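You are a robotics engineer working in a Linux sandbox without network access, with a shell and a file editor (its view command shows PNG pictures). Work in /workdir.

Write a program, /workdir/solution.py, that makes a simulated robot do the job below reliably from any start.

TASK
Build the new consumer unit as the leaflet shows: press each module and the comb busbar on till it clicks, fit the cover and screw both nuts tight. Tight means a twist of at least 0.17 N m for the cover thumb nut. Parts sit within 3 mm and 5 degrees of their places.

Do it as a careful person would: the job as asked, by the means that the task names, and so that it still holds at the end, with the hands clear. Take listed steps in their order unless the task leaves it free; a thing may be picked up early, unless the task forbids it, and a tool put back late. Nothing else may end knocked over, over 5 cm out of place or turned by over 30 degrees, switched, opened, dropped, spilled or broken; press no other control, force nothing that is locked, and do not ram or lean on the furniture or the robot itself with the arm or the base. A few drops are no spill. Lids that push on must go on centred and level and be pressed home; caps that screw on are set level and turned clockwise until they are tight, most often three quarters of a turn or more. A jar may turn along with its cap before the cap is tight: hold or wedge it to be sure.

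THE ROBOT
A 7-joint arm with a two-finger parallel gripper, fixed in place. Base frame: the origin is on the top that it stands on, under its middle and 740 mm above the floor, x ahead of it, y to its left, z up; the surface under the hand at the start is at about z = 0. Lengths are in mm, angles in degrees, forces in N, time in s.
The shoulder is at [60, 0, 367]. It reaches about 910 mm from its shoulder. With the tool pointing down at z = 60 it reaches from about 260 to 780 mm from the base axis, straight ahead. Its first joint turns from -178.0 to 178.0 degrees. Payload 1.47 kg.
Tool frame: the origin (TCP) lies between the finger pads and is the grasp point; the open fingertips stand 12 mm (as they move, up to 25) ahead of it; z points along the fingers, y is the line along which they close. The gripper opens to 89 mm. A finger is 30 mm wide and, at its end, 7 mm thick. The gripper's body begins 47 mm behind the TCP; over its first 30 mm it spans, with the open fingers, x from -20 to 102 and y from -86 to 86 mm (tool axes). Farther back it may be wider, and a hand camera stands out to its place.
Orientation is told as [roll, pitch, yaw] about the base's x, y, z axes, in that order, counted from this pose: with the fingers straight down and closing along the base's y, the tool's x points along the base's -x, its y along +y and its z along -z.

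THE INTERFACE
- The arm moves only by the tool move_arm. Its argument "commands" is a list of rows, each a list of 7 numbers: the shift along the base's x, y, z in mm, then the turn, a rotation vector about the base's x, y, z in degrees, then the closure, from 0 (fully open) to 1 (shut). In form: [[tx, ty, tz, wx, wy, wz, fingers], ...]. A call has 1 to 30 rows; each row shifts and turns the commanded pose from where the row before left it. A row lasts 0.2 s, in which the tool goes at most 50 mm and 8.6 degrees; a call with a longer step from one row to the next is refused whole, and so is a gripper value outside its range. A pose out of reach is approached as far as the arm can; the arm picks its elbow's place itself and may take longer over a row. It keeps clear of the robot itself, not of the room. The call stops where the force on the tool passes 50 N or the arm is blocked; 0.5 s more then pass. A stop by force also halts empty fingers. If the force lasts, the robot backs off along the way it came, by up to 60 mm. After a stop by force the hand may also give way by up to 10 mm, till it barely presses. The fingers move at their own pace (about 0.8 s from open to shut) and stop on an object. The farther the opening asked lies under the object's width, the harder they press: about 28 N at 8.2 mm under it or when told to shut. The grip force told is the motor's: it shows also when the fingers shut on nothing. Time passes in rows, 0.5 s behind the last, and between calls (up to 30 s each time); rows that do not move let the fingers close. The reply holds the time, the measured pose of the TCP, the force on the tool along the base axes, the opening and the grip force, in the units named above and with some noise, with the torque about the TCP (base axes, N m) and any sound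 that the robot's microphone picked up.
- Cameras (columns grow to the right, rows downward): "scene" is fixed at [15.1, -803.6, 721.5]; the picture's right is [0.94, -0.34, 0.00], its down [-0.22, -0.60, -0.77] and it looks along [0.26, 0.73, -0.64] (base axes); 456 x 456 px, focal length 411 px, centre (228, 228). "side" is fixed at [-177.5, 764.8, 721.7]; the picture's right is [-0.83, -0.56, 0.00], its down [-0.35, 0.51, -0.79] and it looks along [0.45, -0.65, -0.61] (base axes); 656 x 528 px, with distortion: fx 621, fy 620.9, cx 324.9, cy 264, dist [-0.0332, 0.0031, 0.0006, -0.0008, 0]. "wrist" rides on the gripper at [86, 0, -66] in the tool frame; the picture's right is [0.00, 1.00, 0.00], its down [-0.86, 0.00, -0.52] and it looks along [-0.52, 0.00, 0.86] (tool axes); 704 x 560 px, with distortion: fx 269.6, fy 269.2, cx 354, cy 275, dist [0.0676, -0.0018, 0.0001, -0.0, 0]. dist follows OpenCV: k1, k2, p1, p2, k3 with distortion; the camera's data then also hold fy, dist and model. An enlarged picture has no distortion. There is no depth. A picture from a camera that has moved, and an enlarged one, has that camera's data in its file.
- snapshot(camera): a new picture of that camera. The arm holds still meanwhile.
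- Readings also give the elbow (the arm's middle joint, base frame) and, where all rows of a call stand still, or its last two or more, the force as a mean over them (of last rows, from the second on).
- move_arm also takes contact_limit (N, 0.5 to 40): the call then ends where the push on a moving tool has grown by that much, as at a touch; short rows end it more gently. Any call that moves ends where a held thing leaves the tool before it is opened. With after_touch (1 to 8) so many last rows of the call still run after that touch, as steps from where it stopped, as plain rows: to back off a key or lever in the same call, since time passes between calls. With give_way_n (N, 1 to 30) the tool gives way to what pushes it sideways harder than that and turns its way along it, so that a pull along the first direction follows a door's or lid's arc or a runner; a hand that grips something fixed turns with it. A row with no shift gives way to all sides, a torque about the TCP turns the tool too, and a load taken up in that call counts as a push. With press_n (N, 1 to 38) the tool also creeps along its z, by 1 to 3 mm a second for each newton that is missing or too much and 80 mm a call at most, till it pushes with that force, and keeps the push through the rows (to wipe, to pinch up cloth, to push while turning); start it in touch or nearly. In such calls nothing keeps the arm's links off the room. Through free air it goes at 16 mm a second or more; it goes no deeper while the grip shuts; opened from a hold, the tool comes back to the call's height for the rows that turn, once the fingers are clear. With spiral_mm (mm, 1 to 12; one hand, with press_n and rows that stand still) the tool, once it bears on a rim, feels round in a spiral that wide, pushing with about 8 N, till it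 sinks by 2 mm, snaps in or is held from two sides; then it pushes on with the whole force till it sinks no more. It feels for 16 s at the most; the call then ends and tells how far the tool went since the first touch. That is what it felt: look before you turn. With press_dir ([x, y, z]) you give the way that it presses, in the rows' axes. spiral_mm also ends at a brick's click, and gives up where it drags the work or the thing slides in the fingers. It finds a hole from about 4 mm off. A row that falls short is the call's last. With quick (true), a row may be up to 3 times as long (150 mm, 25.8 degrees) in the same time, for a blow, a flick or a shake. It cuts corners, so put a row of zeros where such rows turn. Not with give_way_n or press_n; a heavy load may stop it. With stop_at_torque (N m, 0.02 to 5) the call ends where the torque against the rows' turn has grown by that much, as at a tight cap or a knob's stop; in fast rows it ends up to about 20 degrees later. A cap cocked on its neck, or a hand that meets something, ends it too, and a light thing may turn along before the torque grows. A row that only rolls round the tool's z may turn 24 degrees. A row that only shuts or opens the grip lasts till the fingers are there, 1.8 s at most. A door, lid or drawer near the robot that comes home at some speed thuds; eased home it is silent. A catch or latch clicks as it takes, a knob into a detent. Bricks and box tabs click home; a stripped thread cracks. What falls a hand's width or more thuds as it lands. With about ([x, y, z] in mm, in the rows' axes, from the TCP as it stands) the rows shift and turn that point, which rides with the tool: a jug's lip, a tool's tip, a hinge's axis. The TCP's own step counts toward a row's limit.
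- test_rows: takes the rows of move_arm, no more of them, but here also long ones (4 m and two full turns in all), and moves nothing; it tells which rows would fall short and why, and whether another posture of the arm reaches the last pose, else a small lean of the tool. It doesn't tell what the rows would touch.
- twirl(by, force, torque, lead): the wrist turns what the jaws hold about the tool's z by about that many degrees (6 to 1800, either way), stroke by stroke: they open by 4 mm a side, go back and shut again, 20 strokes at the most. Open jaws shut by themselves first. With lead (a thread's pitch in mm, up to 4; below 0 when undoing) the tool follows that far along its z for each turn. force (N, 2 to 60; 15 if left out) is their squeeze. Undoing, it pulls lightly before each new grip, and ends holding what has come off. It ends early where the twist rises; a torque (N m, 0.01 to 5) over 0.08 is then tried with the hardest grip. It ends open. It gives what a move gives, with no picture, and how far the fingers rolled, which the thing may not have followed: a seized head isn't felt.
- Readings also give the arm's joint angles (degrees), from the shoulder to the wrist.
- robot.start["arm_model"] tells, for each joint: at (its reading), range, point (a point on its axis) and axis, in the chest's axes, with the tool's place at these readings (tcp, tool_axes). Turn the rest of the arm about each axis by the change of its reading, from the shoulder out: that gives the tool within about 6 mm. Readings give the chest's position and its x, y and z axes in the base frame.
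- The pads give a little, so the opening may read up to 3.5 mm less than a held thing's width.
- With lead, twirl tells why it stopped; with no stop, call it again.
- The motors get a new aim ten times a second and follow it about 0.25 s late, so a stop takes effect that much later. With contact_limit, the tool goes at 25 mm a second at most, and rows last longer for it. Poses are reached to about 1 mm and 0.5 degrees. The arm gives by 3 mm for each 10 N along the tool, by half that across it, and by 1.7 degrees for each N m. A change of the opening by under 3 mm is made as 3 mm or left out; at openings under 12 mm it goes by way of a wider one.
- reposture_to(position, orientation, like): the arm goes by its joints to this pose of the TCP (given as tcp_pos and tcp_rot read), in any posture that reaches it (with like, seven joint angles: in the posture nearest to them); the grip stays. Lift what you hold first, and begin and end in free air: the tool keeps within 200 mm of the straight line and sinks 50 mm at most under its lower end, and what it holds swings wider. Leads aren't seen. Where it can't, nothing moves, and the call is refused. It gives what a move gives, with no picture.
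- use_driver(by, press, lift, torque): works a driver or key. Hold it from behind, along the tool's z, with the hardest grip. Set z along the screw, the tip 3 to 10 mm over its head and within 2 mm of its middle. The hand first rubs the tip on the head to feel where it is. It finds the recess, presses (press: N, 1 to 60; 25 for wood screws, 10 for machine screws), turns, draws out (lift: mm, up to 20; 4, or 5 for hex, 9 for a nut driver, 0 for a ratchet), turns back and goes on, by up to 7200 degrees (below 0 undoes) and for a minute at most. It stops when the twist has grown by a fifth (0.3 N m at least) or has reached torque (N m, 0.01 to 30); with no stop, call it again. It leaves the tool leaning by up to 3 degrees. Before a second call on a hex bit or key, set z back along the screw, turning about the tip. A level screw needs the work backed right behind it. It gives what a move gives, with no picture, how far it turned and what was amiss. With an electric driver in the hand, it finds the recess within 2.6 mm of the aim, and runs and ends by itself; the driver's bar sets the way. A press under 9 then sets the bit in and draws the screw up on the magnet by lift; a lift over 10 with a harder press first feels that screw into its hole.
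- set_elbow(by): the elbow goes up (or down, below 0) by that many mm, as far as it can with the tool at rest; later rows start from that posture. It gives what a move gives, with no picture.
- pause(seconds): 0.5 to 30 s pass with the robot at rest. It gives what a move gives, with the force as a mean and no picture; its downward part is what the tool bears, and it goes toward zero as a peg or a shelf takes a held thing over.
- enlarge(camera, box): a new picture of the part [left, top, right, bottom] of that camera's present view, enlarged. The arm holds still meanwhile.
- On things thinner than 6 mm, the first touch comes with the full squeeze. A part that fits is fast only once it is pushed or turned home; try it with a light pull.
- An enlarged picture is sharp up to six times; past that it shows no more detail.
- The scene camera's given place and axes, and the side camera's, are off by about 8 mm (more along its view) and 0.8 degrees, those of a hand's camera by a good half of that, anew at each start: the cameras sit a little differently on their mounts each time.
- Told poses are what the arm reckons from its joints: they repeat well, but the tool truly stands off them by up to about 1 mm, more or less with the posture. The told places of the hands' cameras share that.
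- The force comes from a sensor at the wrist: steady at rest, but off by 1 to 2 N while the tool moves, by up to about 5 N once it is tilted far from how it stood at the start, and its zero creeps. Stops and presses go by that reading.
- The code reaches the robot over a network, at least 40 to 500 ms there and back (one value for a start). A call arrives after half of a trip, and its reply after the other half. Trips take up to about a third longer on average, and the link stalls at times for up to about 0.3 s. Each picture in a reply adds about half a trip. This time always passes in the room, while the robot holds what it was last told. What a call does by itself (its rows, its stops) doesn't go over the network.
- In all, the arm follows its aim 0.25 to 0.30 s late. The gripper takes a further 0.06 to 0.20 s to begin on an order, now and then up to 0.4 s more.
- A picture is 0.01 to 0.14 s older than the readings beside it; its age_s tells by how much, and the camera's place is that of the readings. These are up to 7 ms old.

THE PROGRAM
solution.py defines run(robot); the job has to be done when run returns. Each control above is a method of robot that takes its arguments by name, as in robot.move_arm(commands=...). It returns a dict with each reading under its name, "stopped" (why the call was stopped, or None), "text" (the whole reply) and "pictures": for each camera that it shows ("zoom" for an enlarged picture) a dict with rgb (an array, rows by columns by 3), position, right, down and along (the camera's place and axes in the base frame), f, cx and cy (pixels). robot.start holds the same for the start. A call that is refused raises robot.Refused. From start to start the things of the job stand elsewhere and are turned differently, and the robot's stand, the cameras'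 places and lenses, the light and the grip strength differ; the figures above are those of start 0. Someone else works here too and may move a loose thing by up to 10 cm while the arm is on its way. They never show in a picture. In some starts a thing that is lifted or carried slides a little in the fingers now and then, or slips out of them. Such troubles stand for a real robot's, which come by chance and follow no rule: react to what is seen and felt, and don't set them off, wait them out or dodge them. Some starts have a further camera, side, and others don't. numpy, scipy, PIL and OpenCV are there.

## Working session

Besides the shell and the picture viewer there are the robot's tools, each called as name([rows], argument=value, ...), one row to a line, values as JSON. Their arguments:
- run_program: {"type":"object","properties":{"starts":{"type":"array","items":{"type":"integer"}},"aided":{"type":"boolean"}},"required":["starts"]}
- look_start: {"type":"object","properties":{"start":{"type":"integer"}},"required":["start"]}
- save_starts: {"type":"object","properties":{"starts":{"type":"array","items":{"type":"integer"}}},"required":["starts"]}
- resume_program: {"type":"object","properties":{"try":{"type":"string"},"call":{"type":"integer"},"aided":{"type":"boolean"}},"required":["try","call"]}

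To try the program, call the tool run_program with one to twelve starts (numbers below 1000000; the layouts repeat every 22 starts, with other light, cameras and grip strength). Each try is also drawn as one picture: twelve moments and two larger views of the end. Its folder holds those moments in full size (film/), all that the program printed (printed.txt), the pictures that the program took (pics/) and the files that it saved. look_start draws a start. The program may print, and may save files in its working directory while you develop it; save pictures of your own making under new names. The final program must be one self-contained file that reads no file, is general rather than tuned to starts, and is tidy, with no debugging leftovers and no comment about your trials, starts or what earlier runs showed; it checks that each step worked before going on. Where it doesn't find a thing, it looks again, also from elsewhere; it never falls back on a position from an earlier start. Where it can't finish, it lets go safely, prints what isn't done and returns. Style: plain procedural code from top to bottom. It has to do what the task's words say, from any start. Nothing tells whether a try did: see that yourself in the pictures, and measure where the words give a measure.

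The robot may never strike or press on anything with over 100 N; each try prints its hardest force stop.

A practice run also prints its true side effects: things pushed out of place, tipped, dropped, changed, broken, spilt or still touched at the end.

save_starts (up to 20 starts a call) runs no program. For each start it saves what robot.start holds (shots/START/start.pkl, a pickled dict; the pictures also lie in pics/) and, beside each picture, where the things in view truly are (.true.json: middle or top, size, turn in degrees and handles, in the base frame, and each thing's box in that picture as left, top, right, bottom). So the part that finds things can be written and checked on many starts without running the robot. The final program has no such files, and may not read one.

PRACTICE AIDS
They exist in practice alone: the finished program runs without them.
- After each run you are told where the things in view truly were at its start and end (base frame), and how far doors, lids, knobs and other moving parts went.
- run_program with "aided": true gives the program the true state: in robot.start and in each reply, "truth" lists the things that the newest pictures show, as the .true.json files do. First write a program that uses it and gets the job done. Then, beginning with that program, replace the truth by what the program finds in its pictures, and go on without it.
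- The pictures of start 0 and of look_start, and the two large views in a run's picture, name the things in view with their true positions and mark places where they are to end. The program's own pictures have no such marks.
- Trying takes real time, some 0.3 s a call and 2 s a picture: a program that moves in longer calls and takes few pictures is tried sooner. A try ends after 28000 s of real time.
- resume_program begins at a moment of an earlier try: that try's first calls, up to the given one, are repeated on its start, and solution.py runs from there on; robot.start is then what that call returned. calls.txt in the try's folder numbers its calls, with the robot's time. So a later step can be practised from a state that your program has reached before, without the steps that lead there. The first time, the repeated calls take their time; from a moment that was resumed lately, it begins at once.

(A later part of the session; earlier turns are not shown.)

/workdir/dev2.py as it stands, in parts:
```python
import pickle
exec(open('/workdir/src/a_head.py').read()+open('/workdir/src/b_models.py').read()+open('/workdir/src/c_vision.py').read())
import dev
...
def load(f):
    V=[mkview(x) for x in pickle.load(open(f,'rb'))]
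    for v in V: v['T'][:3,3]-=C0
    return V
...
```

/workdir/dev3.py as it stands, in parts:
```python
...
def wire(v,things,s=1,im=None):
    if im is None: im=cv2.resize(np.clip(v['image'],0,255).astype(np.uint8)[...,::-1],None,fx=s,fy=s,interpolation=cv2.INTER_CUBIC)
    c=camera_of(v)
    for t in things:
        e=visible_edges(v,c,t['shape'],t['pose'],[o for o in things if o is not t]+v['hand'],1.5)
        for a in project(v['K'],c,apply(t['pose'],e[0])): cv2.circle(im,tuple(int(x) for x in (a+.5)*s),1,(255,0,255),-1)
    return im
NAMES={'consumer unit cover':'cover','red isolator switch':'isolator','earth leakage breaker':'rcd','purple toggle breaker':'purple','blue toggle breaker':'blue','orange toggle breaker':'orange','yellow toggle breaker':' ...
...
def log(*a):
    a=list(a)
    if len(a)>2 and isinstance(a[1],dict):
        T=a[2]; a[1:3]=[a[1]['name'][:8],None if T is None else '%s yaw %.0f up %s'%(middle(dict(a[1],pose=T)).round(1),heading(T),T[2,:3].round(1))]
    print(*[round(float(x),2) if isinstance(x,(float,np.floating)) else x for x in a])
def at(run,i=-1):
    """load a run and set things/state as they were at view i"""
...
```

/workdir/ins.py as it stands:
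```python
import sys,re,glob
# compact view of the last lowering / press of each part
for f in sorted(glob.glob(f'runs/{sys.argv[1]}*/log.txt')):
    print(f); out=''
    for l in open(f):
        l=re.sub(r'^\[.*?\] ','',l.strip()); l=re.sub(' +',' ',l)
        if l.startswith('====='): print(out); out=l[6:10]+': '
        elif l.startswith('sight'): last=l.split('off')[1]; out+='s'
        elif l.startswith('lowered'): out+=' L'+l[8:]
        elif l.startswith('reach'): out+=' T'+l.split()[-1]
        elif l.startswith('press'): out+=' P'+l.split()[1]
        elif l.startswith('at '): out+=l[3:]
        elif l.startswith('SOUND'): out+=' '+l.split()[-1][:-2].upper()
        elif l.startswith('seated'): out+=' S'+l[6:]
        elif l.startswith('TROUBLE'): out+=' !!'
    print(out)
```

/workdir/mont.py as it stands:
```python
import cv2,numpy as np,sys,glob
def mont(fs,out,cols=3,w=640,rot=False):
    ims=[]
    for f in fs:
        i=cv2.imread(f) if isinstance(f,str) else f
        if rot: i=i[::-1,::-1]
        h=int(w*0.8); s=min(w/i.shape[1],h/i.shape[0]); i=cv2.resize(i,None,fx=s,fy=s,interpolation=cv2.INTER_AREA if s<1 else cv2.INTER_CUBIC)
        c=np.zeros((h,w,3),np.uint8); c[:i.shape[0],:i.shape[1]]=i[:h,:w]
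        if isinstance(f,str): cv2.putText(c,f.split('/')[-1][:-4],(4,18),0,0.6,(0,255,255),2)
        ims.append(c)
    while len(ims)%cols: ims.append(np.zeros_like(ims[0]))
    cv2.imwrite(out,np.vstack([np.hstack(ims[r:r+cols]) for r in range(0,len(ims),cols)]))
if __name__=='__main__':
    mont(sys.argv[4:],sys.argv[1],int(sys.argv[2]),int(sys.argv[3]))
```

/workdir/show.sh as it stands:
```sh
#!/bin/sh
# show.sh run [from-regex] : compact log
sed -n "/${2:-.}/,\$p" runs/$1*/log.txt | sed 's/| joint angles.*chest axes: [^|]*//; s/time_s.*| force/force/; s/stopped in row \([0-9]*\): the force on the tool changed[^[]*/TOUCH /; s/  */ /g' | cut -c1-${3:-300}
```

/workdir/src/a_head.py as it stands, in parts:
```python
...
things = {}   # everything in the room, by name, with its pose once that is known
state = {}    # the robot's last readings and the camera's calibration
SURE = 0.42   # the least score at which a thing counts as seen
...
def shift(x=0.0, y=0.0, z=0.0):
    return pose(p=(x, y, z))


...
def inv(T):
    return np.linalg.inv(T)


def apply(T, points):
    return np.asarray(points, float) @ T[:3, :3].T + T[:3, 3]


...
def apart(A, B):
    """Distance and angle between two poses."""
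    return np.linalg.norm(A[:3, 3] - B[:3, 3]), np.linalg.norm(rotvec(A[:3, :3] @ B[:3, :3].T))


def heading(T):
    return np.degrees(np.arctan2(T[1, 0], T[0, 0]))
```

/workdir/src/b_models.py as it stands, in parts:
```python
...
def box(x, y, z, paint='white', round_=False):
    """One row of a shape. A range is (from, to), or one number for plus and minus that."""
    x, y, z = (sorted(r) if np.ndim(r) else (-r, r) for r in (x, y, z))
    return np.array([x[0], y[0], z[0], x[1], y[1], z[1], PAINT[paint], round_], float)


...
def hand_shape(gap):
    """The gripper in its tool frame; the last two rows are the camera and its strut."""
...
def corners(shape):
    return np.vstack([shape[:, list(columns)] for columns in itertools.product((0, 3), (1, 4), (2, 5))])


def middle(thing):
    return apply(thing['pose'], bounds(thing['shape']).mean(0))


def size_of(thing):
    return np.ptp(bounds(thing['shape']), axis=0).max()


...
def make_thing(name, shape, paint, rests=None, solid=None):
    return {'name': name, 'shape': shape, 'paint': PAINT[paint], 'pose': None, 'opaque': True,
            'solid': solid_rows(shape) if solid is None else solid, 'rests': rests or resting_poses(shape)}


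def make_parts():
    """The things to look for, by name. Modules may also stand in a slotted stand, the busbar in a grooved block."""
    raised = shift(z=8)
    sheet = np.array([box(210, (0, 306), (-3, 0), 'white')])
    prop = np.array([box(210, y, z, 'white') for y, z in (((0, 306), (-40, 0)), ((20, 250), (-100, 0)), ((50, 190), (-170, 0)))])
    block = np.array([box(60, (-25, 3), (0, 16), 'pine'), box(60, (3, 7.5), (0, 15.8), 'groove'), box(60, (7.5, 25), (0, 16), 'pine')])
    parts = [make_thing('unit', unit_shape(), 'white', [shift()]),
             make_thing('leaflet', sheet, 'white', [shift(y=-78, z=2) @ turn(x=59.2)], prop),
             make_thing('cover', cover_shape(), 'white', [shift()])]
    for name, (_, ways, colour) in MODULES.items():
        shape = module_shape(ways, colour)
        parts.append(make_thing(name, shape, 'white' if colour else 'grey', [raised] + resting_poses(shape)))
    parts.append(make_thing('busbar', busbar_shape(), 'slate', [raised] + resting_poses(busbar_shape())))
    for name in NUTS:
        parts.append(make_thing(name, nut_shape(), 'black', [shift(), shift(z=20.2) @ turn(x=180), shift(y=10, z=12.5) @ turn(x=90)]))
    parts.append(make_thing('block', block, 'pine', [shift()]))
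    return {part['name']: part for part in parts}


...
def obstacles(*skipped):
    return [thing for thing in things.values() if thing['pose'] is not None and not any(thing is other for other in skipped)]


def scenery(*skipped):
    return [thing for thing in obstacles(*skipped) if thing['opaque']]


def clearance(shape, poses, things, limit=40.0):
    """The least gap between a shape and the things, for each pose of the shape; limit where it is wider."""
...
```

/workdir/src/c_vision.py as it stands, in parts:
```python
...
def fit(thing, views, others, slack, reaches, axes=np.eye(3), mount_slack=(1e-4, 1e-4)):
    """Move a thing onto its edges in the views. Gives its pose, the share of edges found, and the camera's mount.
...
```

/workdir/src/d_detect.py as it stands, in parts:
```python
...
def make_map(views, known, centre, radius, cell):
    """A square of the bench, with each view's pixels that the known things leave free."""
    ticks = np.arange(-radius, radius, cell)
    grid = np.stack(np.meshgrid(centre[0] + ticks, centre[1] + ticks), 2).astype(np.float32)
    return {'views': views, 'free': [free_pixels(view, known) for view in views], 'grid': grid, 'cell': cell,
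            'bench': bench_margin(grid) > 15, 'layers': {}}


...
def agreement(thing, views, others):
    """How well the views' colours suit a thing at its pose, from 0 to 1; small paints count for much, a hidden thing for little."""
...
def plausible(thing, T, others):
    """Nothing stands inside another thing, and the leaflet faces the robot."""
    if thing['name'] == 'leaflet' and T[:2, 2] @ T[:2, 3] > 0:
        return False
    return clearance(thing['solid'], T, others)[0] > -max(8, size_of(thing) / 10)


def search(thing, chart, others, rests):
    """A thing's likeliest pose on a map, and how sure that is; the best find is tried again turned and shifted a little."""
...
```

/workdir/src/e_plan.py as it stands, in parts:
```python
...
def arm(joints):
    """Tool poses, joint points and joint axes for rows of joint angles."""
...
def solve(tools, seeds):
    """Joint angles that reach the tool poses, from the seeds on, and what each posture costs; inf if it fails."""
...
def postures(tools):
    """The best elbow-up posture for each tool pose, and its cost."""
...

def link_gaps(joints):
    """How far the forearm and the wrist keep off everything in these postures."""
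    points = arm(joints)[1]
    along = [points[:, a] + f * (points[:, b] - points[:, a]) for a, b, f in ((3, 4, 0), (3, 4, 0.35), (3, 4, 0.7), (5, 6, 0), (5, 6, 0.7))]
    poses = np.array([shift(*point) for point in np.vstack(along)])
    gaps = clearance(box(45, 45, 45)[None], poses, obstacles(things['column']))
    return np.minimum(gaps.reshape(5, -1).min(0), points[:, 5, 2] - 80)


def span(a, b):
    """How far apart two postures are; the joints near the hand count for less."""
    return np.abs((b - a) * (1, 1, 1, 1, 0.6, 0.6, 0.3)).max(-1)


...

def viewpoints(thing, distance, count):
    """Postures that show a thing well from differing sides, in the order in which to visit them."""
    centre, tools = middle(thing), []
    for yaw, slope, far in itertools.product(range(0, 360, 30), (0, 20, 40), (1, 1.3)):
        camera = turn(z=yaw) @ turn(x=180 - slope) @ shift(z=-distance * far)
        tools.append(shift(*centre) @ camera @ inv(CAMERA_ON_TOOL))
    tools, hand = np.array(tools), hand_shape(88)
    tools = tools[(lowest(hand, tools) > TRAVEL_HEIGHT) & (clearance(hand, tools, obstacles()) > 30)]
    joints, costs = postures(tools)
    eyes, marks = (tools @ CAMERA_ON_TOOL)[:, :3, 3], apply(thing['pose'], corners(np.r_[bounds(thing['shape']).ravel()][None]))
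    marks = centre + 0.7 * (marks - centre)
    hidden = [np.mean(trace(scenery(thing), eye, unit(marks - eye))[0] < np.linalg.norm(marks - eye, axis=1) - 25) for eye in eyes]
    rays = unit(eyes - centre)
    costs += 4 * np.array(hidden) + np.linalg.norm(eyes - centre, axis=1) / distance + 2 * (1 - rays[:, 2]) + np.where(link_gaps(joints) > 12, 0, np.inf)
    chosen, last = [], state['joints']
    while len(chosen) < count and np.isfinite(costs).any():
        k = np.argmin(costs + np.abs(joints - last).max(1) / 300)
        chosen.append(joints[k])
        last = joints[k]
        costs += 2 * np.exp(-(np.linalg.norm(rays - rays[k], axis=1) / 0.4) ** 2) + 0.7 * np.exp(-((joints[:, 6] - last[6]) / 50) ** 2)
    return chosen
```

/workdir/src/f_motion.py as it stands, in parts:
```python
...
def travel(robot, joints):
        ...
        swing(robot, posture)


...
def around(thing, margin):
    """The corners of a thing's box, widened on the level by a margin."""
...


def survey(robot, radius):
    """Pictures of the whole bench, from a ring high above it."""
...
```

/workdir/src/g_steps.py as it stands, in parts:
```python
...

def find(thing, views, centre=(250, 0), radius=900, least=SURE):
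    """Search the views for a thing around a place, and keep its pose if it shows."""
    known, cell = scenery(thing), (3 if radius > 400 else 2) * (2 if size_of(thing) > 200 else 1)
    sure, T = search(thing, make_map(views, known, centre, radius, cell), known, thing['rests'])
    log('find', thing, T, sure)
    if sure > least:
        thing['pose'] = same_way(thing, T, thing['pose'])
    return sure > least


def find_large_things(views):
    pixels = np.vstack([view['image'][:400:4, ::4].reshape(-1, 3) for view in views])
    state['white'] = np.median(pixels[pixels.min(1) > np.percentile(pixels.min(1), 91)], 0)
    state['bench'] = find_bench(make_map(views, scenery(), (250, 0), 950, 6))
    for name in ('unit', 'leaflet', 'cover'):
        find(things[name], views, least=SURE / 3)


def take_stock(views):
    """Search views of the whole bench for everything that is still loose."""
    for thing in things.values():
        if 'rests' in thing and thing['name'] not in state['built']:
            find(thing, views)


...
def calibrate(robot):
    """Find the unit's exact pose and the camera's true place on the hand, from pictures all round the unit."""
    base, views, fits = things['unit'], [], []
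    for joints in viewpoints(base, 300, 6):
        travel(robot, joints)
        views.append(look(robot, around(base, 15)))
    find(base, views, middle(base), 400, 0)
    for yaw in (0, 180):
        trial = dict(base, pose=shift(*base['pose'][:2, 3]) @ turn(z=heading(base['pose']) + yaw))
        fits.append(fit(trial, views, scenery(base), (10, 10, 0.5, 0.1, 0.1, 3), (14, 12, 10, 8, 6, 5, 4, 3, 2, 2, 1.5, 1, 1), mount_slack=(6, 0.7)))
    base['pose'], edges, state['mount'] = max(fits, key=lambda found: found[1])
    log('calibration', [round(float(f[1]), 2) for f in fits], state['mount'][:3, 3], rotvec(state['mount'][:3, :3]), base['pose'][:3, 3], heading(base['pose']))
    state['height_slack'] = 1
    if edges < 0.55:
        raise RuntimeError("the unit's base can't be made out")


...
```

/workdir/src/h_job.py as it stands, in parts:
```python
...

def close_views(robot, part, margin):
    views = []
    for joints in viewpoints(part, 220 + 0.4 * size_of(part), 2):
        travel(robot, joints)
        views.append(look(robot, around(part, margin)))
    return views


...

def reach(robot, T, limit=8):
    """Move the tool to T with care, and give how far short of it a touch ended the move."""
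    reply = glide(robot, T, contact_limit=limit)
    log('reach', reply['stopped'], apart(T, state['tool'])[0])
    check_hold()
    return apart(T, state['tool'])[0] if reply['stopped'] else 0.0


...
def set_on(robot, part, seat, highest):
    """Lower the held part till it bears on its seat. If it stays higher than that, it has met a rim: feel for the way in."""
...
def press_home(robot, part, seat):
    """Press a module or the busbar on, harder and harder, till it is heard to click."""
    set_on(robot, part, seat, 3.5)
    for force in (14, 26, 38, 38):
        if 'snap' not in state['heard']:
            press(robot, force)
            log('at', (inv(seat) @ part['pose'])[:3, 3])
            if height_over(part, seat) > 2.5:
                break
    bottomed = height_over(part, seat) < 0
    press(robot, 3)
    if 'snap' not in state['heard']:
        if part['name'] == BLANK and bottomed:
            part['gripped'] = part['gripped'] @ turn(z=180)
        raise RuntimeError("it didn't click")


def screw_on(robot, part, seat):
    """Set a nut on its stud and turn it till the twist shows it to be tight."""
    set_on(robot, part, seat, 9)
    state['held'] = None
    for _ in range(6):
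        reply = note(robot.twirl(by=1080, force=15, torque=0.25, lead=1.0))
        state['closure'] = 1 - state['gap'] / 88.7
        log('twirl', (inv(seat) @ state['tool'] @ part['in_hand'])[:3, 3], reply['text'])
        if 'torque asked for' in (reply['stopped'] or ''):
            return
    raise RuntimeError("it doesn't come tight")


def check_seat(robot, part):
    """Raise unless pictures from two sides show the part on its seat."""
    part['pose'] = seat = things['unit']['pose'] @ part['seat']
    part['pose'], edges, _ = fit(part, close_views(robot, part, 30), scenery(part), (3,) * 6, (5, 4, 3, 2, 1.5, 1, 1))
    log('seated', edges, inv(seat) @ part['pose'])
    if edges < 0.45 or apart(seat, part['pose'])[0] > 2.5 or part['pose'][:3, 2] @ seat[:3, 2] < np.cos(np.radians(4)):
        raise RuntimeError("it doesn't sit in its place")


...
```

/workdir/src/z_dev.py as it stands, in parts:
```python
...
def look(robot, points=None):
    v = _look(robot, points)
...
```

```bash
cd /workdir; cp -r src old/src_019; grep -h -B6 -A3 "STOP" runs/019_start112/log.txt | grep -v twirl | cut -c1-220 | head -40; echo ---; ./show.sh 019_start111 "===== blue" 200 | head -24; echo ---; grep -h -e STOP -e "swing off" -e SOUND runs/019_start116/log.txt | grep -v -e twirl -e snap| cut -c1-200
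```

```text
[406 v87 699s] reach TOUCH 2.99
[406 v87 699s] lowered [ 0.3 -0.2  1. ]
[407 v87 701s] press 14 {} [-3.1, 0.8, 14.8] 
[407 v87 701s] at [0.6 0.1 0.7]
[408 v87 703s] press 26 {} [-5.4, 0.9, 25.6] 
[408 v87 703s] at [0.7 0.7 0.1]
[409 v87 704s] STOP move_arm stopped in row 2: the force on the tool passed its limit at 52 N (the readings are from after the stop); the commanded pose is now the measured one [310.3, -140.4, 98.8] 44.90
[409 v87 704s] press 38 {} [-0.7, 0.5, 2.1] 
[409 v87 704s] at [ 0.4 -0.3 -2.2]
[410 v87 706s] press 38 {} [-12.2, 5.0, 37.5] 
--
[586 v123 988s] sight 0.82 [0.6 0.4 0. ] off [-0.7  0.1 13.6] [0.  0.1 0.4]
[590 v123 993s] lowered [0.9 0.5 0.5]
[591 v123 994s] reach TOUCH 8.25
[591 v123 994s] lowered [ 1.  -0.3  6.2]
[601 v125 1154s] seated 0.94 [0.1 1.2 1.1] [ 0.4 -1.2 -0. ]
[601 v125 1154s] ===== right nut
--
[631 v131 1196s] reach TOUCH 11.38
[631 v131 1196s] lowered [-0.1  0.3  9.4]
[632 v131 1214s] press 8 {'spiral_mm': 3} [7.8, 11.9, 6.2] time_s: 1213.6 | tcp_pos: [310.2, -162.6, 132.7] | tcp_rot: [0.2, 0.5, 91.8] | force: [7.8, 11.9, 6.2] | mean force: [-0.38, 0.96, 7.62] | torque: [0.1, -0.17, 0
[632 v131 1214s] at [-0.9 -0.2  5. ]
[642 v133 1382s] seated 0.88 [ 0.3 -0.9  1.1] [-0.8 -1.4  0. ]
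[643 v133 1384s] cpu 113.12 built 12
---
[218 v49 365s] ===== blue breaker
[222 v51 370s] find blue bre [250.3 50. 45.1] yaw -90 up [-0. -0. 1.] 0.76
[222 v51 370s] plan False 17.60 37.60 [ 0. 14.4 66.4] [ 0. -0.3 -1. ] [240.1 380.1 0. ]
[225 v52 378s] hover blue bre [250.2 50.2 44.9] yaw -90 up [ 0. -0. 1.] 0.71 [0.3 0.1]
[234 v52 391s] grip 17.50 28.10 [-0.1, -0.2, -0.1]
[238 v53 396s] in hand 0.81 [-0.6 -0.4 -0.1] [-0.3 -0.4 0. ]
[243 v53 406s] reach TOUCH 8.35
[244 v53 409s] TROUBLE blue breaker it met something on its way down to the bench
[246 v54 410s] in hand 0.81 [-0. -0.2 2.2] [ 0.2 0.3 -0.1]
[246 v54 410s] plan False 17.60 37.60 [ 0.3 15.3 68.4] [-0. -0.2 -1. ] [150. 380.1 0. ]
[248 v55 412s] loose 0.86 0.86
[248 v55 412s] in hand 0.86 [-0.5 0.1 0.4] [-0. -0.3 -0. ]
[251 v55 420s] reach TOUCH 4.70
[251 v55 420s] put 0.67
[258 v57 429s] find blue bre [150. 381.4 36.6] yaw -0 up [-0. -0. 1.] 0.65
[258 v57 429s] plan True 45.00 65.00 [ 8.5 0. 72.2] [ 0. 0. -1.] [ 310.2 -158.6 29.3]
[261 v58 435s] hover blue bre [149.8 382. 36.4] yaw -0 up [-0. -0. 1.] 0.51 [0.6 0.1]
[267 v58 445s] grip 44.80 26.00 [-0.3, -0.7, 0.0]
[272 v59 453s] in hand 0.90 [-0.4 -0.7 -0.8] [ 0.1 0. -0.1]
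[272 v59 453s] sight 0.81 [0.1 0.3 0.1] off [-1.3 0.9 92.3] [ 0.2 0.1 -0.1]
[276 v59 461s] lowered [ 0.5 -0.2 -0.7]
[277 v60 461s] in hand 0.88 [ 0.3 0.2 -0.7] [-0.1 0. 0. ]
[277 v60 461s] sight 0.88 [-0.1 0. 0.1] off [ 3.1 -0.2 14. ] [-0.2 -0.2 0.1]
[281 v60 465s] lowered [-0.4 0.5 0.4]
---
[70 v20 156s] STOP move_arm stopped in row 5: the held thing left the tool; the commanded pose is now the measured one [511.2, -39.2, 174.7] 35.30
[388 v79 687s] SOUND ['heard: thud']
[388 v79 687s] STOP move_arm stopped in row 5: the held thing left the tool; the commanded pose is now the measured one [227.8, 143.7, 193.2] 35.30
[399 v81 705s] swing off [-17. -22.   0. 178.  55.  56.  27.] [ 32. -54. -92. 181. -33.  43.  81.]
[847 v162 1429s] STOP move_arm stopped in row 6: it sank and bears again, or is held from two sides; the commanded pose is now the measured one [309.7, -87.1, 134.9] 24.10
[906 v174 1681s] STOP move_arm stopped in row 6: it sank and bears again, or is held from two sides; the commanded pose is now the measured one [310.2, -313.6, 133.4] 24.80
```

View /workdir/runs/019_start116/film.png

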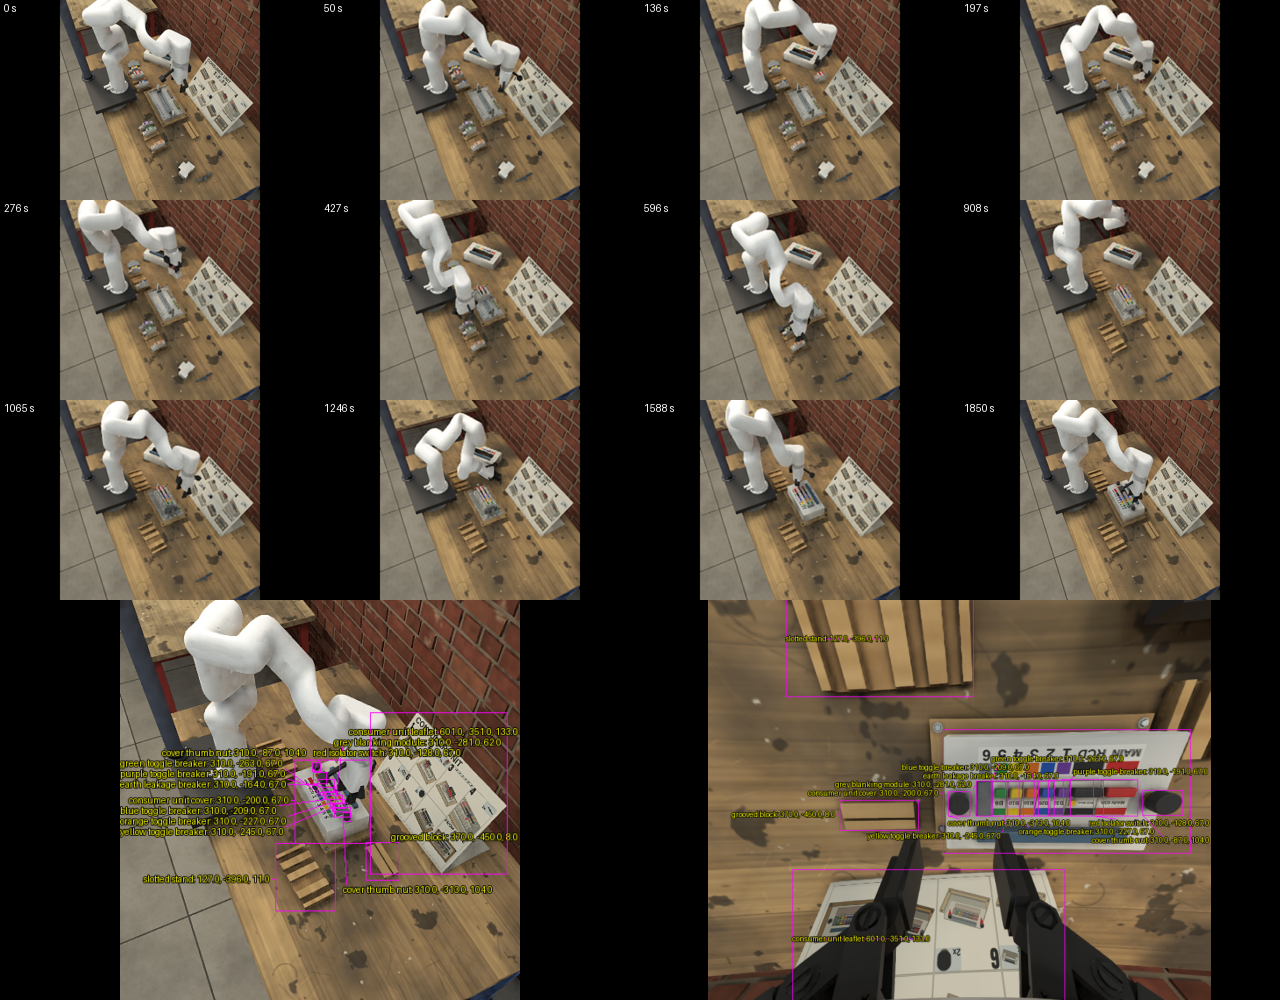

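```bash
cd /workdir; cat > moved.py <<'E'
import sys; sys.path.insert(0,'/workdir')
from dev3 import *
# moved.py RUN : when did things that were not being handled move (truth)?
for d in sorted(glob.glob(f'runs/{sys.argv[1]}*')):
    o=pickle.load(open(d+'/o.pkl','rb')); last={}
    for i,v in enumerate(o['views']):
        for x in v['truth'] or []:
            n=NAMES[x['name']]; c=np.array(x['centre'])
            if n in ('nut','stand'):
                if n=='nut' and 'nut' in v['tag']: continue
                k=[k for k in last if k[0]==n and np.linalg.norm(last[k][1]-c)<40]; key=k[0] if k else (n,i,int(c[0]))
            else: key=(n,)
            if key in last and (np.linalg.norm(last[key][1]-c)>1.5) and n not in v['tag'] and n not in o['views'][last[key][0]]['tag']:
                print(d[5:],n,'v%d-%d'%(last[key][0],i),v['tag'],last[key][1],c,x['tilt'])
            last[key]=(i,c)
E
python3 moved.py 019; grep -h SOUND runs/019*/log.txt | sed 's/.*SOUND//' | sort | uniq -c; for r in 111 115 116; do ./show.sh 019_start$r "===== busbar" 150 | sed '/===== cover/q' | grep -B4 -A2 TROUBLE; echo; done; grep -h "twirl \[" runs/019_start11[126]/log.txt | sed 's/time_s.*torque: \[/tq [/; s/| finger_gap.*fingers rolled/rolled/; s/| joint.*//' | cut -c1-150
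```

```text
019_start116 leaflet v28-29 isolator [ 599. -351.  133.] [ 601. -351.  133.] 0
     54  ['heard: snap']
      1  ['heard: thud']
[488 v102 758s] hover busbar [ 448.2 -361.8 7.2] yaw 79 up [-0. 0.5 0.9] 0.70 [0.3 0.1]
[491 v102 766s] grip 16.00 24.90 [0.1, 0.3, 0.4]
[496 v103 774s] loose 0.66 0.83
[496 v103 774s] in hand 0.66 [-0.1 0.1 1.3] [ 0.2 -3.7 -0.1]
[496 v103 774s] TROUBLE busbar it has moved in the fingers
[498 v104 776s] in hand 0.80 [-0.1 -0.1 -0.3] [ 0. -0.2 0. ]
[498 v104 776s] plan True 15.60 35.60 [ 0.3 -10.8 44.1] [-0. -0.2 -1. ] [ 275.3 -167.7 66.9]

[488 v100 809s] hover busbar [ 225.8 -433.8 16. ] yaw 49 up [-0. -0. 1.] 0.39 [0.5 0.1]
[495 v100 822s] grip 15.90 24.90 [-0.1, -0.3, 0.0]
[499 v101 829s] loose 0.26 0.93
[499 v101 829s] in hand 0.26 [ 2.4 -0.4 8.6] [ 0.2 27.6 0.1]
[499 v101 829s] TROUBLE busbar it has moved in the fingers
[501 v102 831s] in hand 0.97 [0. 0.1 0.1] [-0. 0.1 -0.1]
[501 v102 831s] plan False 15.60 35.60 [-0.1 5.3 47.8] [ 0. -0.5 -0.9] [480. 149.7 0.3]

[634 v125 1078s] hover busbar [ 290.5 -742.9 7.9] yaw 3 up [0. 0.5 0.9] 0.68 [0.4 0.9]
[641 v125 1091s] grip 16.10 24.60 [-0.5, 0.1, -0.5]
[647 v126 1100s] in hand 0.90 [-0.8 -0.3 0.2] [-0.4 0. 0.4]
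[649 v126 1107s] reach stopped in row 4: the held thing left the tool; the commanded pose is now the measured one 1.25
[649 v126 1107s] TROUBLE busbar it slipped out of the fingers
[654 v128 1115s] find busbar [572.1 -39.9 3.9] yaw -104 up [-0. 1. 0.] 0.62
[654 v128 1115s] plan False 15.60 35.60 [ 0. 18.1 31.6] [ 0. -1. 0.] [519.7 -45.6 15.6]
--
[682 v133 1165s] hover busbar [509.9 -38.4 10.5] yaw 60 up [-0. -1. -0.2] 0.62 [0.4 0. ]
[688 v133 1177s] grip 16.10 25.00 [0.0, 0.5, -0.7]
[694 v134 1185s] loose 0.56 0.87
[694 v134 1185s] in hand 0.56 [-0.5 -0.2 0.9] [ 0.3 -7.6 -0. ]
[694 v134 1185s] TROUBLE busbar it has moved in the fingers
[696 v135 1187s] in hand 0.87 [ 0.4 0. -0.3] [-0. -0. -0.]
[696 v135 1187s] plan False 15.60 35.60 [ -0.3 -29.6 28. ] [-0. 0.9 -0.4] [516.8 -40. 0.5]

[585 v123 953s] twirl [-1.2  0.6  3.7] tq [-0.04, -0.01, 0.01] rolled: 1000.0 | strokes: 7
[586 v123 1013s] twirl [-0.3  0.2  0.9] tq [-0.05, 0.01, -0.01] rolled: 890.0 | strokes: 6
[587 v123 1046s] twirl [ 0.8 -0.4  0.8] tq [-0.07, -0.02, -0.01] rolled: 260.0 | strokes: 4 | stopped: the twist at the wrist rose to the torque asked
[617 v131 1152s] twirl [-0.8 -0.4  3.4] tq [-0.09, -0.01, 0.0] rolled: 1010.0 | strokes: 7
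[618 v131 1212s] twirl [-0.6 -0.5  0.7] tq [-0.06, 0.03, 0.0] rolled: 910.0 | strokes: 6
[619 v131 1246s] twirl [-0.4 -0.2 -0.8] tq [-0.1, 0.06, 0.0] rolled: 234.0 | strokes: 4 | stopped: the twist at the wrist rose to the torque asked for
[592 v123 1057s] twirl [-2.3  0.2  2.8] tq [-0.11, -0.03, -0.01] rolled: 1080.0 | strokes: 7
[593 v123 1120s] twirl [-0.8  1.5  0.6] tq [-0.08, -0.05, 0.0] rolled: 980.0 | strokes: 6
[594 v123 1144s] twirl [-1.1 -0.1  1.8] tq [-0.06, -0.02, -0.01] rolled: 105.0 | strokes: 3 | stopped: the twist at the wrist rose to the torque asked
[633 v131 1277s] twirl [1.4 1.1 2.2] tq [-0.06, 0.02, -0.01] rolled: 1000.0 | strokes: 7
[634 v131 1338s] twirl [ 1.1  0.3 -0.8] tq [-0.05, 0.01, -0.01] rolled: 900.0 | strokes: 6
[635 v131 1373s] twirl [-0.9 -1.6 -2.2] tq [-0.09, -0.02, -0.02] rolled: 257.0 | strokes: 4 | stopped: the twist at the wrist rose to the torque asked
[848 v162 1492s] twirl [-0.6 -0.5  4.2] tq [-0.02, -0.04, 0.05] rolled: 1010.0 | strokes: 7
[849 v162 1553s] twirl [-0.7  0.   1.9] tq [0.01, -0.02, 0.06] rolled: 900.0 | strokes: 6
[850 v162 1588s] twirl [0.2 1.1 0.9] tq [-0.04, 0.0, 0.06] rolled: 232.0 | strokes: 4 | stopped: the twist at the wrist rose to the torque asked for
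[907 v174 1744s] twirl [ 0.6 -0.6  3.8] tq [-0.07, -0.03, 0.06] rolled: 1020.0 | strokes: 7
[908 v174 1805s] twirl [ 0.2 -1.1  2.4] tq [-0.01, -0.02, 0.07] rolled: 940.0 | strokes: 6
[909 v174 1839s] twirl [-0.6  0.9  1.5] tq [0.01, -0.01, 0.07] rolled: 206.0 | strokes: 4 | stopped: the twist at the wrist rose to the torque asked f
```

```bash
cd /workdir; grep -E "v(2[6-9]) " runs/019_start116/log.txt | cut -c1-170; cat > /tmp/c.py <<'E'
import sys; sys.path.insert(0,'/workdir')
from dev3 import *
V,t=at('019_start116',28); L=things['leaflet']; print(middle(L),heading(L['pose']))
for i in (26,27,28,29,30):
    v=V[i]; print(i,v['call'],v['joints'],v['tool'][:3,3],clearance(hand_shape(v['gap']),v['tool'],[L],200.), [x['centre'] for x in v['truth'] if 'leafl' in x['name']])
J=np.linspace(V[28]['joints'],V[29]['joints'],10); T=arm(J)[0]; print(T[:,:3,3].T, clearance(hand_shape(65),T,[L],200.), link_gaps(J))
import json
for s in range(22):
    x=[x for f in glob.glob(f'shots/{s}/pics/*.true.json') for x in json.load(open(f))['things'] if 'busbar' in x['name']]
    print(s,x[0]['centre'][2] if x else None,x[0]['tilt'] if x else '',end='; ')
E
python3 /tmp/c.py; grep busbar runs/019_start115/log.txt | grep find | cut -c1-120
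```

```text
[101 v26 206s] find isolator [509.9 -40.5  17.3] yaw -9 up [-1.  0.  0.] 0.73
[101 v26 206s] plan False 45.00 65.00 [-15.5  -0.   69.3] [ 1.   0.  -0.3] [389.9  50.    0. ]
[105 v27 217s] hover isolator [510.3 -40.3  17.2] yaw -74 up [-1.  0.  0.] 0.67 [0.5 0.2]
[109 v27 226s] grip 44.80 25.30 [-0.2, 0.4, 0.0]
[114 v28 236s] in hand 0.89 [-0.5 -0.8  0.7] [-0.2  0.2 -0.2]
[117 v28 244s] reach TOUCH 3.42
[117 v28 244s] put -0.63
[ 577.93 -351.96  134.9 ] -86.17834206461886
26 101 [  -8.7   13.3    1.7  126.6   11.5   47.6 -135.4] [503.4 -27.  175.3] [82.84] [[599.0, -351.0, 133.0]]
27 105 [-13.8  16.5  -0.6 127.4  22.5  42.1  57.8] [510.1 -73.  152.7] [35.88] [[599.0, -351.0, 133.0]]
28 114 [ -21.9   35.5    0.6  113.2   37.5   99.5 -160.3] [398.1  36.1 189.2] [62.26] [[599.0, -351.0, 133.0]]
29 122 [ -11.6    6.3    0.7  135.1   26.2   62.9 -148.1] [410.9  15.9 189.3] [144.93] [[601.0, -351.0, 133.0]]
30 124 [ 21.9  -4.8   1.4 149.3 -12.5  39.6 -56.6] [390.  118.6 179.6] [200.] []
[[397.8  396.86 396.46 396.63 397.43 398.85 400.9  403.56 406.78 410.49]
 [ 36.08  36.25  35.52  34.01  31.83  29.13  26.05  22.73  19.31  15.94]
 [188.88 186.01 183.65 181.91 180.86 180.61 181.23 182.78 185.33 188.92]] [ 62.23  67.94  73.89  80.13  86.72  93.72 101.21 112.96 129.1  144.79] [40. 40. 40. 40. 40. 40. 40. 40. 40. 40.]
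0 8.0 28; 1 8.0 28; 2 8.0 28; 3 8.0 28; 4 8.0 28; 5 8.0 28; 6 8.0 28; 7 8.0 28; 8 19.0 0; 9 8.0 28; 10 8.0 28; 11 8.0 28; 12 19.0 0; 13 8.0 28; 14 19.0 0; 15 8.0 28; 16 8.0 28; 17 8.0 28; 18 8.0 28; 19 8.0 28; 20 8.0 28; 21 8.0 28; [31 v13 52s] find busbar [ 225.6 -431.8    7.1] yaw 49 up [0.  0.5 0.9] 0.56
[484 v99 799s] find busbar [ 226.1 -434.    16.3] yaw 48 up [-0. -0.  1.] 0.55
[517 v105 857s] find busbar [480.9 139.9   7. ] yaw 0 up [0.  0.5 0.9] 0.76
```

```bash
cd /workdir; cat > /tmp/c.py <<'E'
import sys; sys.path.insert(0,'/workdir')
from dev3 import *
V,t=at('019_start116',28); L=things['leaflet']; v=V[28]
Ts=np.array([shift(z=-d)@v['tool'] for d in (0,40,80,100,120)]); q,c=solve(Ts,np.tile(v['joints'],(5,1)))
print(v['tool'][:3,:3].T); print(q[-1], clearance(hand_shape(65),Ts,[L],200.), link_gaps(q)); P=arm(q)[1][-1]; print(P[3:]); print(apply(inv(L['pose']),P[3:]))
print(apply(L['pose'],[[-210,0,0],[210,0,0],[-210,306,0],[210,306,0]]))
E
python3 /tmp/c.py; sed -n 114,122p runs/019_start116/calls.txt; ls runs/019_start116/film
```

```text
[[-0.13  0.23  0.97]
 [ 0.87  0.5  -0.  ]
 [-0.48  0.84 -0.26]]
[ -21.08   53.79    0.6   105.36   37.47   90.93 -166.38] [62.26 52.83 43.41 38.7  33.98] [40.   40.   34.26 24.49 14.74]
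[[ 309.73  -95.66  497.72]
 [ 492.38 -162.11  205.25]
 [ 492.38 -162.11  205.25]
 [ 470.45  -89.05  108.47]]
[[-274.76  350.97  391.65]
 [-195.35  179.44   95.7 ]
 [-195.35  179.44   95.7 ]
 [-269.4    86.11   64.22]]
[[ 489.55 -146.96    1.94]
 [ 517.55 -566.03    0.59]
 [ 635.68 -138.06  270.65]
 [ 663.68 -557.13  269.3 ]]
114 236.0 s enlarge
115 237.2 s move_arm
116 241.9 s move_arm
117 243.8 s move_arm
118 245.5 s move_arm
119 246.8 s move_arm
120 248.7 s move_arm
121 250.3 s reposture_to
122 250.5 s enlarge
00_0s.png
01_50s.png
02_136s.png
03_197s.png
04_276s.png
05_427s.png
06_596s.png
07_908s.png
08_1065s.png
09_1246s.png
10_1588s.png
11_1850s.png
```

View /workdir/start0/pics/000_scene.png

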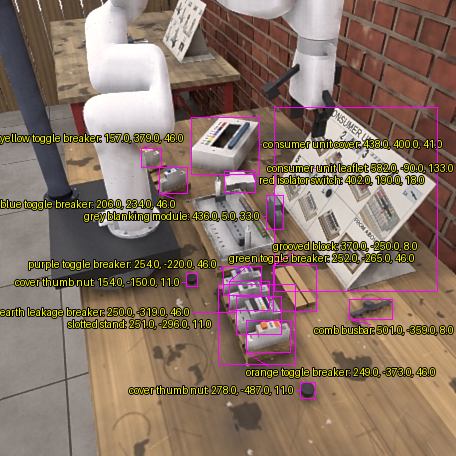

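```bash
cd /workdir; python3 - <<'E'
p='/workdir/src/e_plan.py'; s=open(p).read()
a=s.index('def link_gaps'); b=s.index('def span')
s=s[:a]+'''def link_gaps(joints):
    """How far the forearm and the wrist's housings keep off everything in these postures."""
    _, points, axes = arm(joints)
    centres = [points[:, 3] + share * (points[:, 4] - points[:, 3]) for share in (0, 0.35, 0.7)]
    centres += [points[:, 5] + side * axes[:, 5] for side in (-30, 30)] + [points[:, 6] - back * axes[:, 6] for back in (50, 100)]
    gaps = clearance(box(45, 45, 45)[None], [shift(*point) for point in np.vstack(centres)], obstacles(things['column']))
    return np.minimum(gaps.reshape(len(centres), -1), np.array(centres)[:, :, 2] - 45).min(0)


'''+s[b:]
s=s.replace("np.where(link_gaps(joints) > 12, 0, np.inf)","np.where((link_gaps(joints) > 20) & (joints[:, 3] < 170), 0, np.inf)")
open(p,'w').write(s)
p='/workdir/src/h_job.py'; s=open(p).read()
s=s.replace("for force in (14, 26, 38, 38):","for force in (14, 22, 30, 37, 38):")
open(p,'w').write(s)
E
cat > sure.py <<'E'
import sys,re,glob,collections
D=collections.defaultdict(list)
for f in sorted(sum((glob.glob(f'runs/{a}*/log.txt') for a in sys.argv[1:]),[])):
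    started=False
    for l in open(f):
        if '=====' in l: started=True; part=l.split('===== ')[1][:4]
        m=re.search(r'\] (find|hover) (\w+).*up \[.*?\] ([\d.]+)',l)
        if m: D[(m[2][:4],m[1] if started else 'surv')].append(float(m[3]))
        m=re.search(r'\] (seated) ([\d.]+)',l)
        if m: D[(part,m[1])].append(float(m[2]))
for n in sorted({k[0] for k in D}):
    print(n.ljust(5),' | '.join('%s %s'%(k,' '.join('%2d'%(100*x) for x in sorted(D[(n,k)])[:4])) for k in ('surv','find','hover','seated')))
E
python3 sure.py 019
cat > /tmp/c.py <<'E'
import sys; sys.path.insert(0,'/workdir')
from dev3 import *
ims=[]
for run,i in (('019_start115',99),('017_start113',100)):
    V,t=at(run,i); b=things['busbar']; vs=V[i-1:i+1]; o=scenery(b); ch=make_map(vs,o,middle(b),200,2); print(state['white'])
    for r in b['rests']:
        s,T=search(dict(b,pose=None),ch,o,[r])
        if T is None: continue
        tr=dict(b,pose=T); print(r[2,:3],r[2,3].round(),round(s,2),round(agreement(tr,vs,o),2),middle(tr),round(heading(T)))
    s,T=search(b,ch,o,b['rests'][1:2]); ims+=[wire(v,[dict(b,pose=T)]) for v in vs]
mont(ims,'v/a.png',4,420)
E
python3 /tmp/c.py
```

```text
blan  surv 44 57 60 64 | find 62 64 66 66 | hover 43 45 55 69 | seated 73 74 76 77
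bloc  surv 67 69 71 71 | find 65 | hover  | seated 
blue  surv 57 57 59 60 | find 65 70 74 74 | hover 51 62 65 66 | seated 92 92 95 96
busb  surv 33 51 51 56 | find 44 45 53 55 | hover 37 39 51 62 | seated 61 64 66 75
cove  surv 67 70 72 72 | find 69 71 73 76 | hover 69 71 73 75 | seated 81 82 82 87
eart  surv 65 66 68 69 | find 67 68 72 74 | hover 64 65 66 70 | seated 89 91 93 93
gree  surv 61 61 63 64 | find 63 68 69 72 | hover 66 66 67 70 | seated 87 90 91 92
isol  surv 56 57 59 64 | find 64 66 72 72 | hover 46 53 60 67 | seated 92 93 93 94
leaf  surv 70 74 74 78 | find 81 | hover  | seated 
left  surv 64 66 69 74 | find 70 74 74 77 | hover 78 79 79 80 | seated 86 88 94 97
oran  surv 64 65 65 66 | find 66 70 71 73 | hover 68 71 71 72 | seated 90 91 92 94
purp  surv 59 61 61 63 | find 61 61 67 70 | hover 61 63 64 66 | seated 91 91 91 92
righ  surv 61 63 65 67 | find 59 73 77 77 | hover 77 81 87 87 | seated 88 88 92 98
unit  surv 49 50 51 51 | find  | hover  | seated 
yell  surv 53 53 54 55 | find 64 65 66 71 | hover 55 57 60 63 | seated 91 95 95 95
[189.88 185.31 174.63]
[0. 0. 1.] 8.0 0.54 0.72 [ 226.32 -433.88   14.19] 49
[0.   0.48 0.88] 0.0 0.56 0.74 [ 225.38 -433.43   10.65] 49
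[-0.  0. -1.] 22.0 0.45 0.72 [ 226.12 -433.78   11.98] -131
[0. 1. 0.] 16.0 0.39 0.71 [ 225.14 -431.65   16.66] 49
[-0.   -0.98 -0.19] 8.0 0.28 0.6 [ 209.   -438.25   12.76] 49
[-0.   -0.85  0.53] 0.0 0.38 0.77 [ 223.24 -431.68   12.12] 49
[209.49 199.59 187.42]
[0. 0. 1.] 8.0 0.42 0.65 [ 409.84 -108.47   15.68] -92
[0.   0.48 0.88] 0.0 0.57 0.75 [ 409.15 -109.57    8.01] -92
[-0.  0. -1.] 22.0 0.33 0.63 [ 410.47 -109.32   11.31] 89
[0. 1. 0.] 16.0 0.37 0.62 [ 416.29 -109.79    5.45] -91
[-0.   -0.98 -0.19] 8.0 0.29 0.69 [ 411.45 -110.98    9.88] -91
[-0.   -0.85  0.53] 0.0 0.4 0.73 [ 415.47 -110.21   11.97] 91
```

View /workdir/v/a.png

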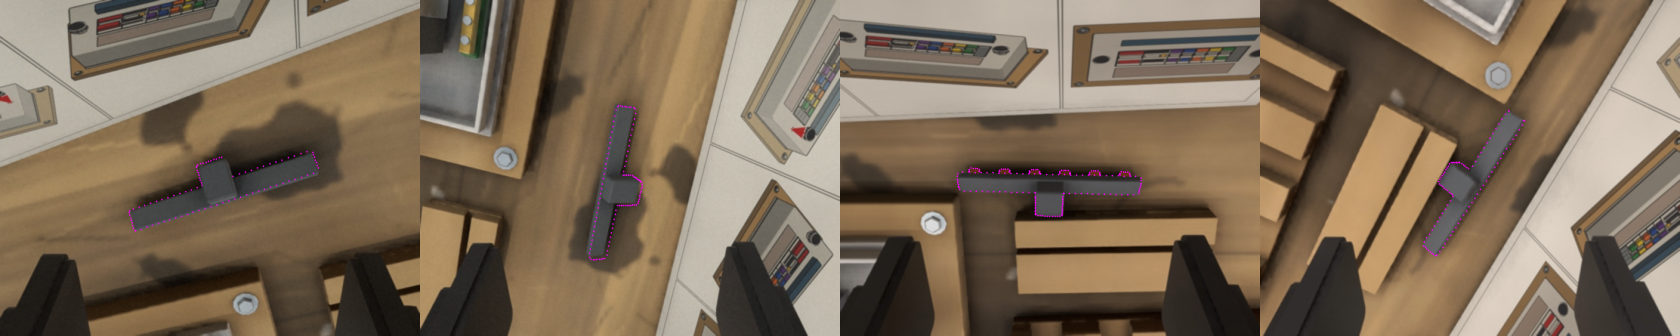

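```bash
cd /workdir; grep -h -B1 -e "twirl \[" -e "press 8" runs/019*/log.txt | grep lowered | sed 's/.*lowered//' | tr -s ' ' | tr '\n' ' '; python3 - <<'E'
p='/workdir/src/h_job.py'; s=open(p).read()
a=s.index('def close_views'); b=s.index('def reach')
s=s[:a]+'''def find_nearby(robot, part, least):
    """Search for a part where it is thought to be: in two close views, and in two wider ones if those leave doubt."""
    views = []
    for joints, margin in zip(viewpoints(part, 4), (60, 60, 130, 130)):
        travel(robot, joints)
        views.append(look(robot, around(part, margin)))
        if len(views) == 2 and find(part, views, 0.62, middle(part), 200):
            return True
    return find(part, views, least, middle(part), 220)


def locate(robot, part):
    """Find a part's exact pose; where it isn't as last seen, look over the whole bench, each time from elsewhere."""
    if part['pose'] is not None and find_nearby(robot, part, SURE):
        return
    for radius, least in ((440, SURE), (330, 0.9 * SURE), (520, 0.8 * SURE)):
        part['pose'] = None
        take_stock(survey(robot, radius))
        if part['pose'] is not None and find_nearby(robot, part, least):
            return
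    raise RuntimeError("it can't be found")


'''+s[b:]
s=s.replace("""    part['pose'], edges, _ = fit(part, close_views(robot, part, 30), scenery(part), (3,) * 6, (5, 4, 3, 2, 1.5, 1, 1))
""","""    views = []
    for joints in viewpoints(part, 2):
        travel(robot, joints)
        views.append(look(robot, around(part, 30)))
    part['pose'], edges, _ = fit(part, views, scenery(part), (3,) * 6, (5, 4, 3, 2, 1.5, 1, 1))
""")
s=s.replace("set_on(robot, part, seat, 9)","set_on(robot, part, seat, 8.1)")
open(p,'w').write(s)
p='/workdir/src/e_plan.py'; s=open(p).read()
s=s.replace("def viewpoints(thing, distance, count):","def viewpoints(thing, count):").replace("centre, tools = middle(thing), []","centre, distance, tools = middle(thing), 220 + 0.3 * size_of(thing), []")
open(p,'w').write(s)
p='/workdir/src/g_steps.py'; s=open(p).read()
s=s.replace("def find(thing, views, centre=(250, 0), radius=900, least=SURE):","def find(thing, views, least, centre=(250, 0), radius=900):")
s=s.replace("find(things[name], views, least=SURE / 3)","find(things[name], views, SURE / 3)").replace("            find(thing, views)","            find(thing, views, 0.7 * SURE)")
s=s.replace("viewpoints(base, 300, 6)","viewpoints(base, 6)").replace("find(base, views, middle(base), 400, 0)","find(base, views, 0, middle(base), 400)").replace("state['height_slack'] = 1\n","state['height_slack'] = 0.1\n")
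open(p,'w').write(s)
p='/workdir/src/b_models.py'; s=open(p).read()
s=s.replace("    parts.append(make_thing('block', block, 'pine', [shift()]))\n","").replace("    parts.append(make_thing('busbar',","    parts.append(make_thing('block', block, 'pine', [shift()]))\n    parts.append(make_thing('busbar',")
open(p,'w').write(s)
p='/workdir/src/d_detect.py'; s=open(p).read()
s=s.replace('''    """Nothing stands inside another thing, and the leaflet faces the robot."""
    if thing['name'] == 'leaflet' and T[:2, 2] @ T[:2, 3] > 0:
        return False
''','''    """Nothing stands inside another thing, the leaflet faces the robot, and only the block holds the busbar upright."""
    block = things['block']['pose']
    if thing['name'] == 'leaflet' and T[:2, 2] @ T[:2, 3] > 0:
        return False
    if thing['name'] == 'busbar' and T[2, 2] > 0.95 and block is not None and apart(T, block)[0] > 40:
        return False
''')
open(p,'w').write(s)
E
cat > refind.py <<'E'
import sys; sys.path.insert(0,'/workdir')
from dev3 import *
import dev3,re
# refind.py RUN [names]: redo each close find of a run with the present code; compare with the truth
dev3.log=lambda *a: L.append(a[3])
for d in sorted(glob.glob(f'runs/{sys.argv[1]}*')):
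    d=d[5:]; V,t=at(d); state['height_slack']=float(os.environ.get('HS',.1)); out=''
    for l in open(f'runs/{d}/log.txt'):
        m=re.match(r'\[\d+ v(\d+) \d+s\] find (\w+).* ([\d.]+)$',l)
        if not m or int(m[1])<15 or V[int(m[1])]['tag'][:4]!=m[2][:4] or (sys.argv[2:] and m[2][:4] not in sys.argv[2:]): continue
        i=int(m[1]); v=V[i]; part=things[v['tag']]
        for n in things: things[n]['pose']=v['poses'].get(n)
        if part['pose'] is None: continue
        L=[]; find(part,V[i-1:i+1],0,middle(part),200)
        x=min([x for x in v['truth'] if NAMES[x['name']] in part['name']],key=lambda x:np.linalg.norm(x['centre']-middle(part)))
        P=apply(part['pose'],corners(part['solid'])); out+=' %s %s>%.2f e%.1f t%d;'%(m[2][:4],m[3],L[0],np.linalg.norm((x['centre']-middle(part))[:2]),abs(x['tilt']-np.degrees(np.arccos(np.clip(part['pose'][2,2],-1,1)))))
    print(d,out)
E
python3 refind.py 019 busb blan isol; ./build.sh src/z_dev.py
```

```text
 [-0.4 0.4 6.5]  [ 1. -0.3 6.2]  [-0.1 0.3 9.4]  [-0.5 -0. 6.4]  [0.2 0.3 6.2]  [-0.1 -0.4 6.7] 019_start111  isol 0.64>0.63 e0.8 t0; isol 0.66>0.65 e0.8 t0; blan 0.66>0.66 e0.4 t0; blan 0.66>0.67 e0.4 t0; busb 0.72>0.71 e0.6 t0;
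019_start112  isol 0.74>0.73 e0.5 t0; blan 0.81>0.81 e1.0 t0; blan 0.91>0.91 e0.5 t0; blan 0.83>0.83 e0.6 t0; blan 0.70>0.71 e0.2 t0; busb 0.71>0.68 e0.3 t0; busb 0.68>0.68 e0.3 t0;
019_start113  isol 0.76>0.76 e1.5 t0; isol 0.81>0.81 e1.2 t0; blan 0.62>0.61 e0.8 t0; busb 0.45>0.43 e5.0 t0; busb 0.82>0.78 e0.5 t0;
019_start114  isol 0.72>0.71 e0.5 t0; blan 0.74>0.76 e1.0 t0; busb 0.76>0.74 e0.8 t1;
019_start115  isol 0.72>0.72 e1.2 t0; isol 0.75>0.74 e0.4 t0; blan 0.85>0.84 e0.7 t0; blan 0.84>0.84 e0.2 t0; blan 0.80>0.78 e0.7 t0; busb 0.55>0.52 e0.5 t0; busb 0.76>0.74 e0.2 t0;
019_start116  isol 0.76>0.75 e0.2 t0; isol 0.73>0.73 e0.1 t0; isol 0.78>0.78 e0.8 t0; isol 0.73>0.73 e0.6 t0; isol 0.76>0.75 e0.5 t0; blan 0.89>0.87 e0.3 t0; blan 0.84>0.83 e0.1 t0; blan 0.64>0.64 e0.7 t0; busb 0.74>0.72 e0.3 t0; busb 0.62>0.59 e1.0 t9; busb 0.53>0.52 e0.7 t4; busb 0.82>0.78 e0.8 t2; busb 0.69>0.67 e0.6 t0;
```

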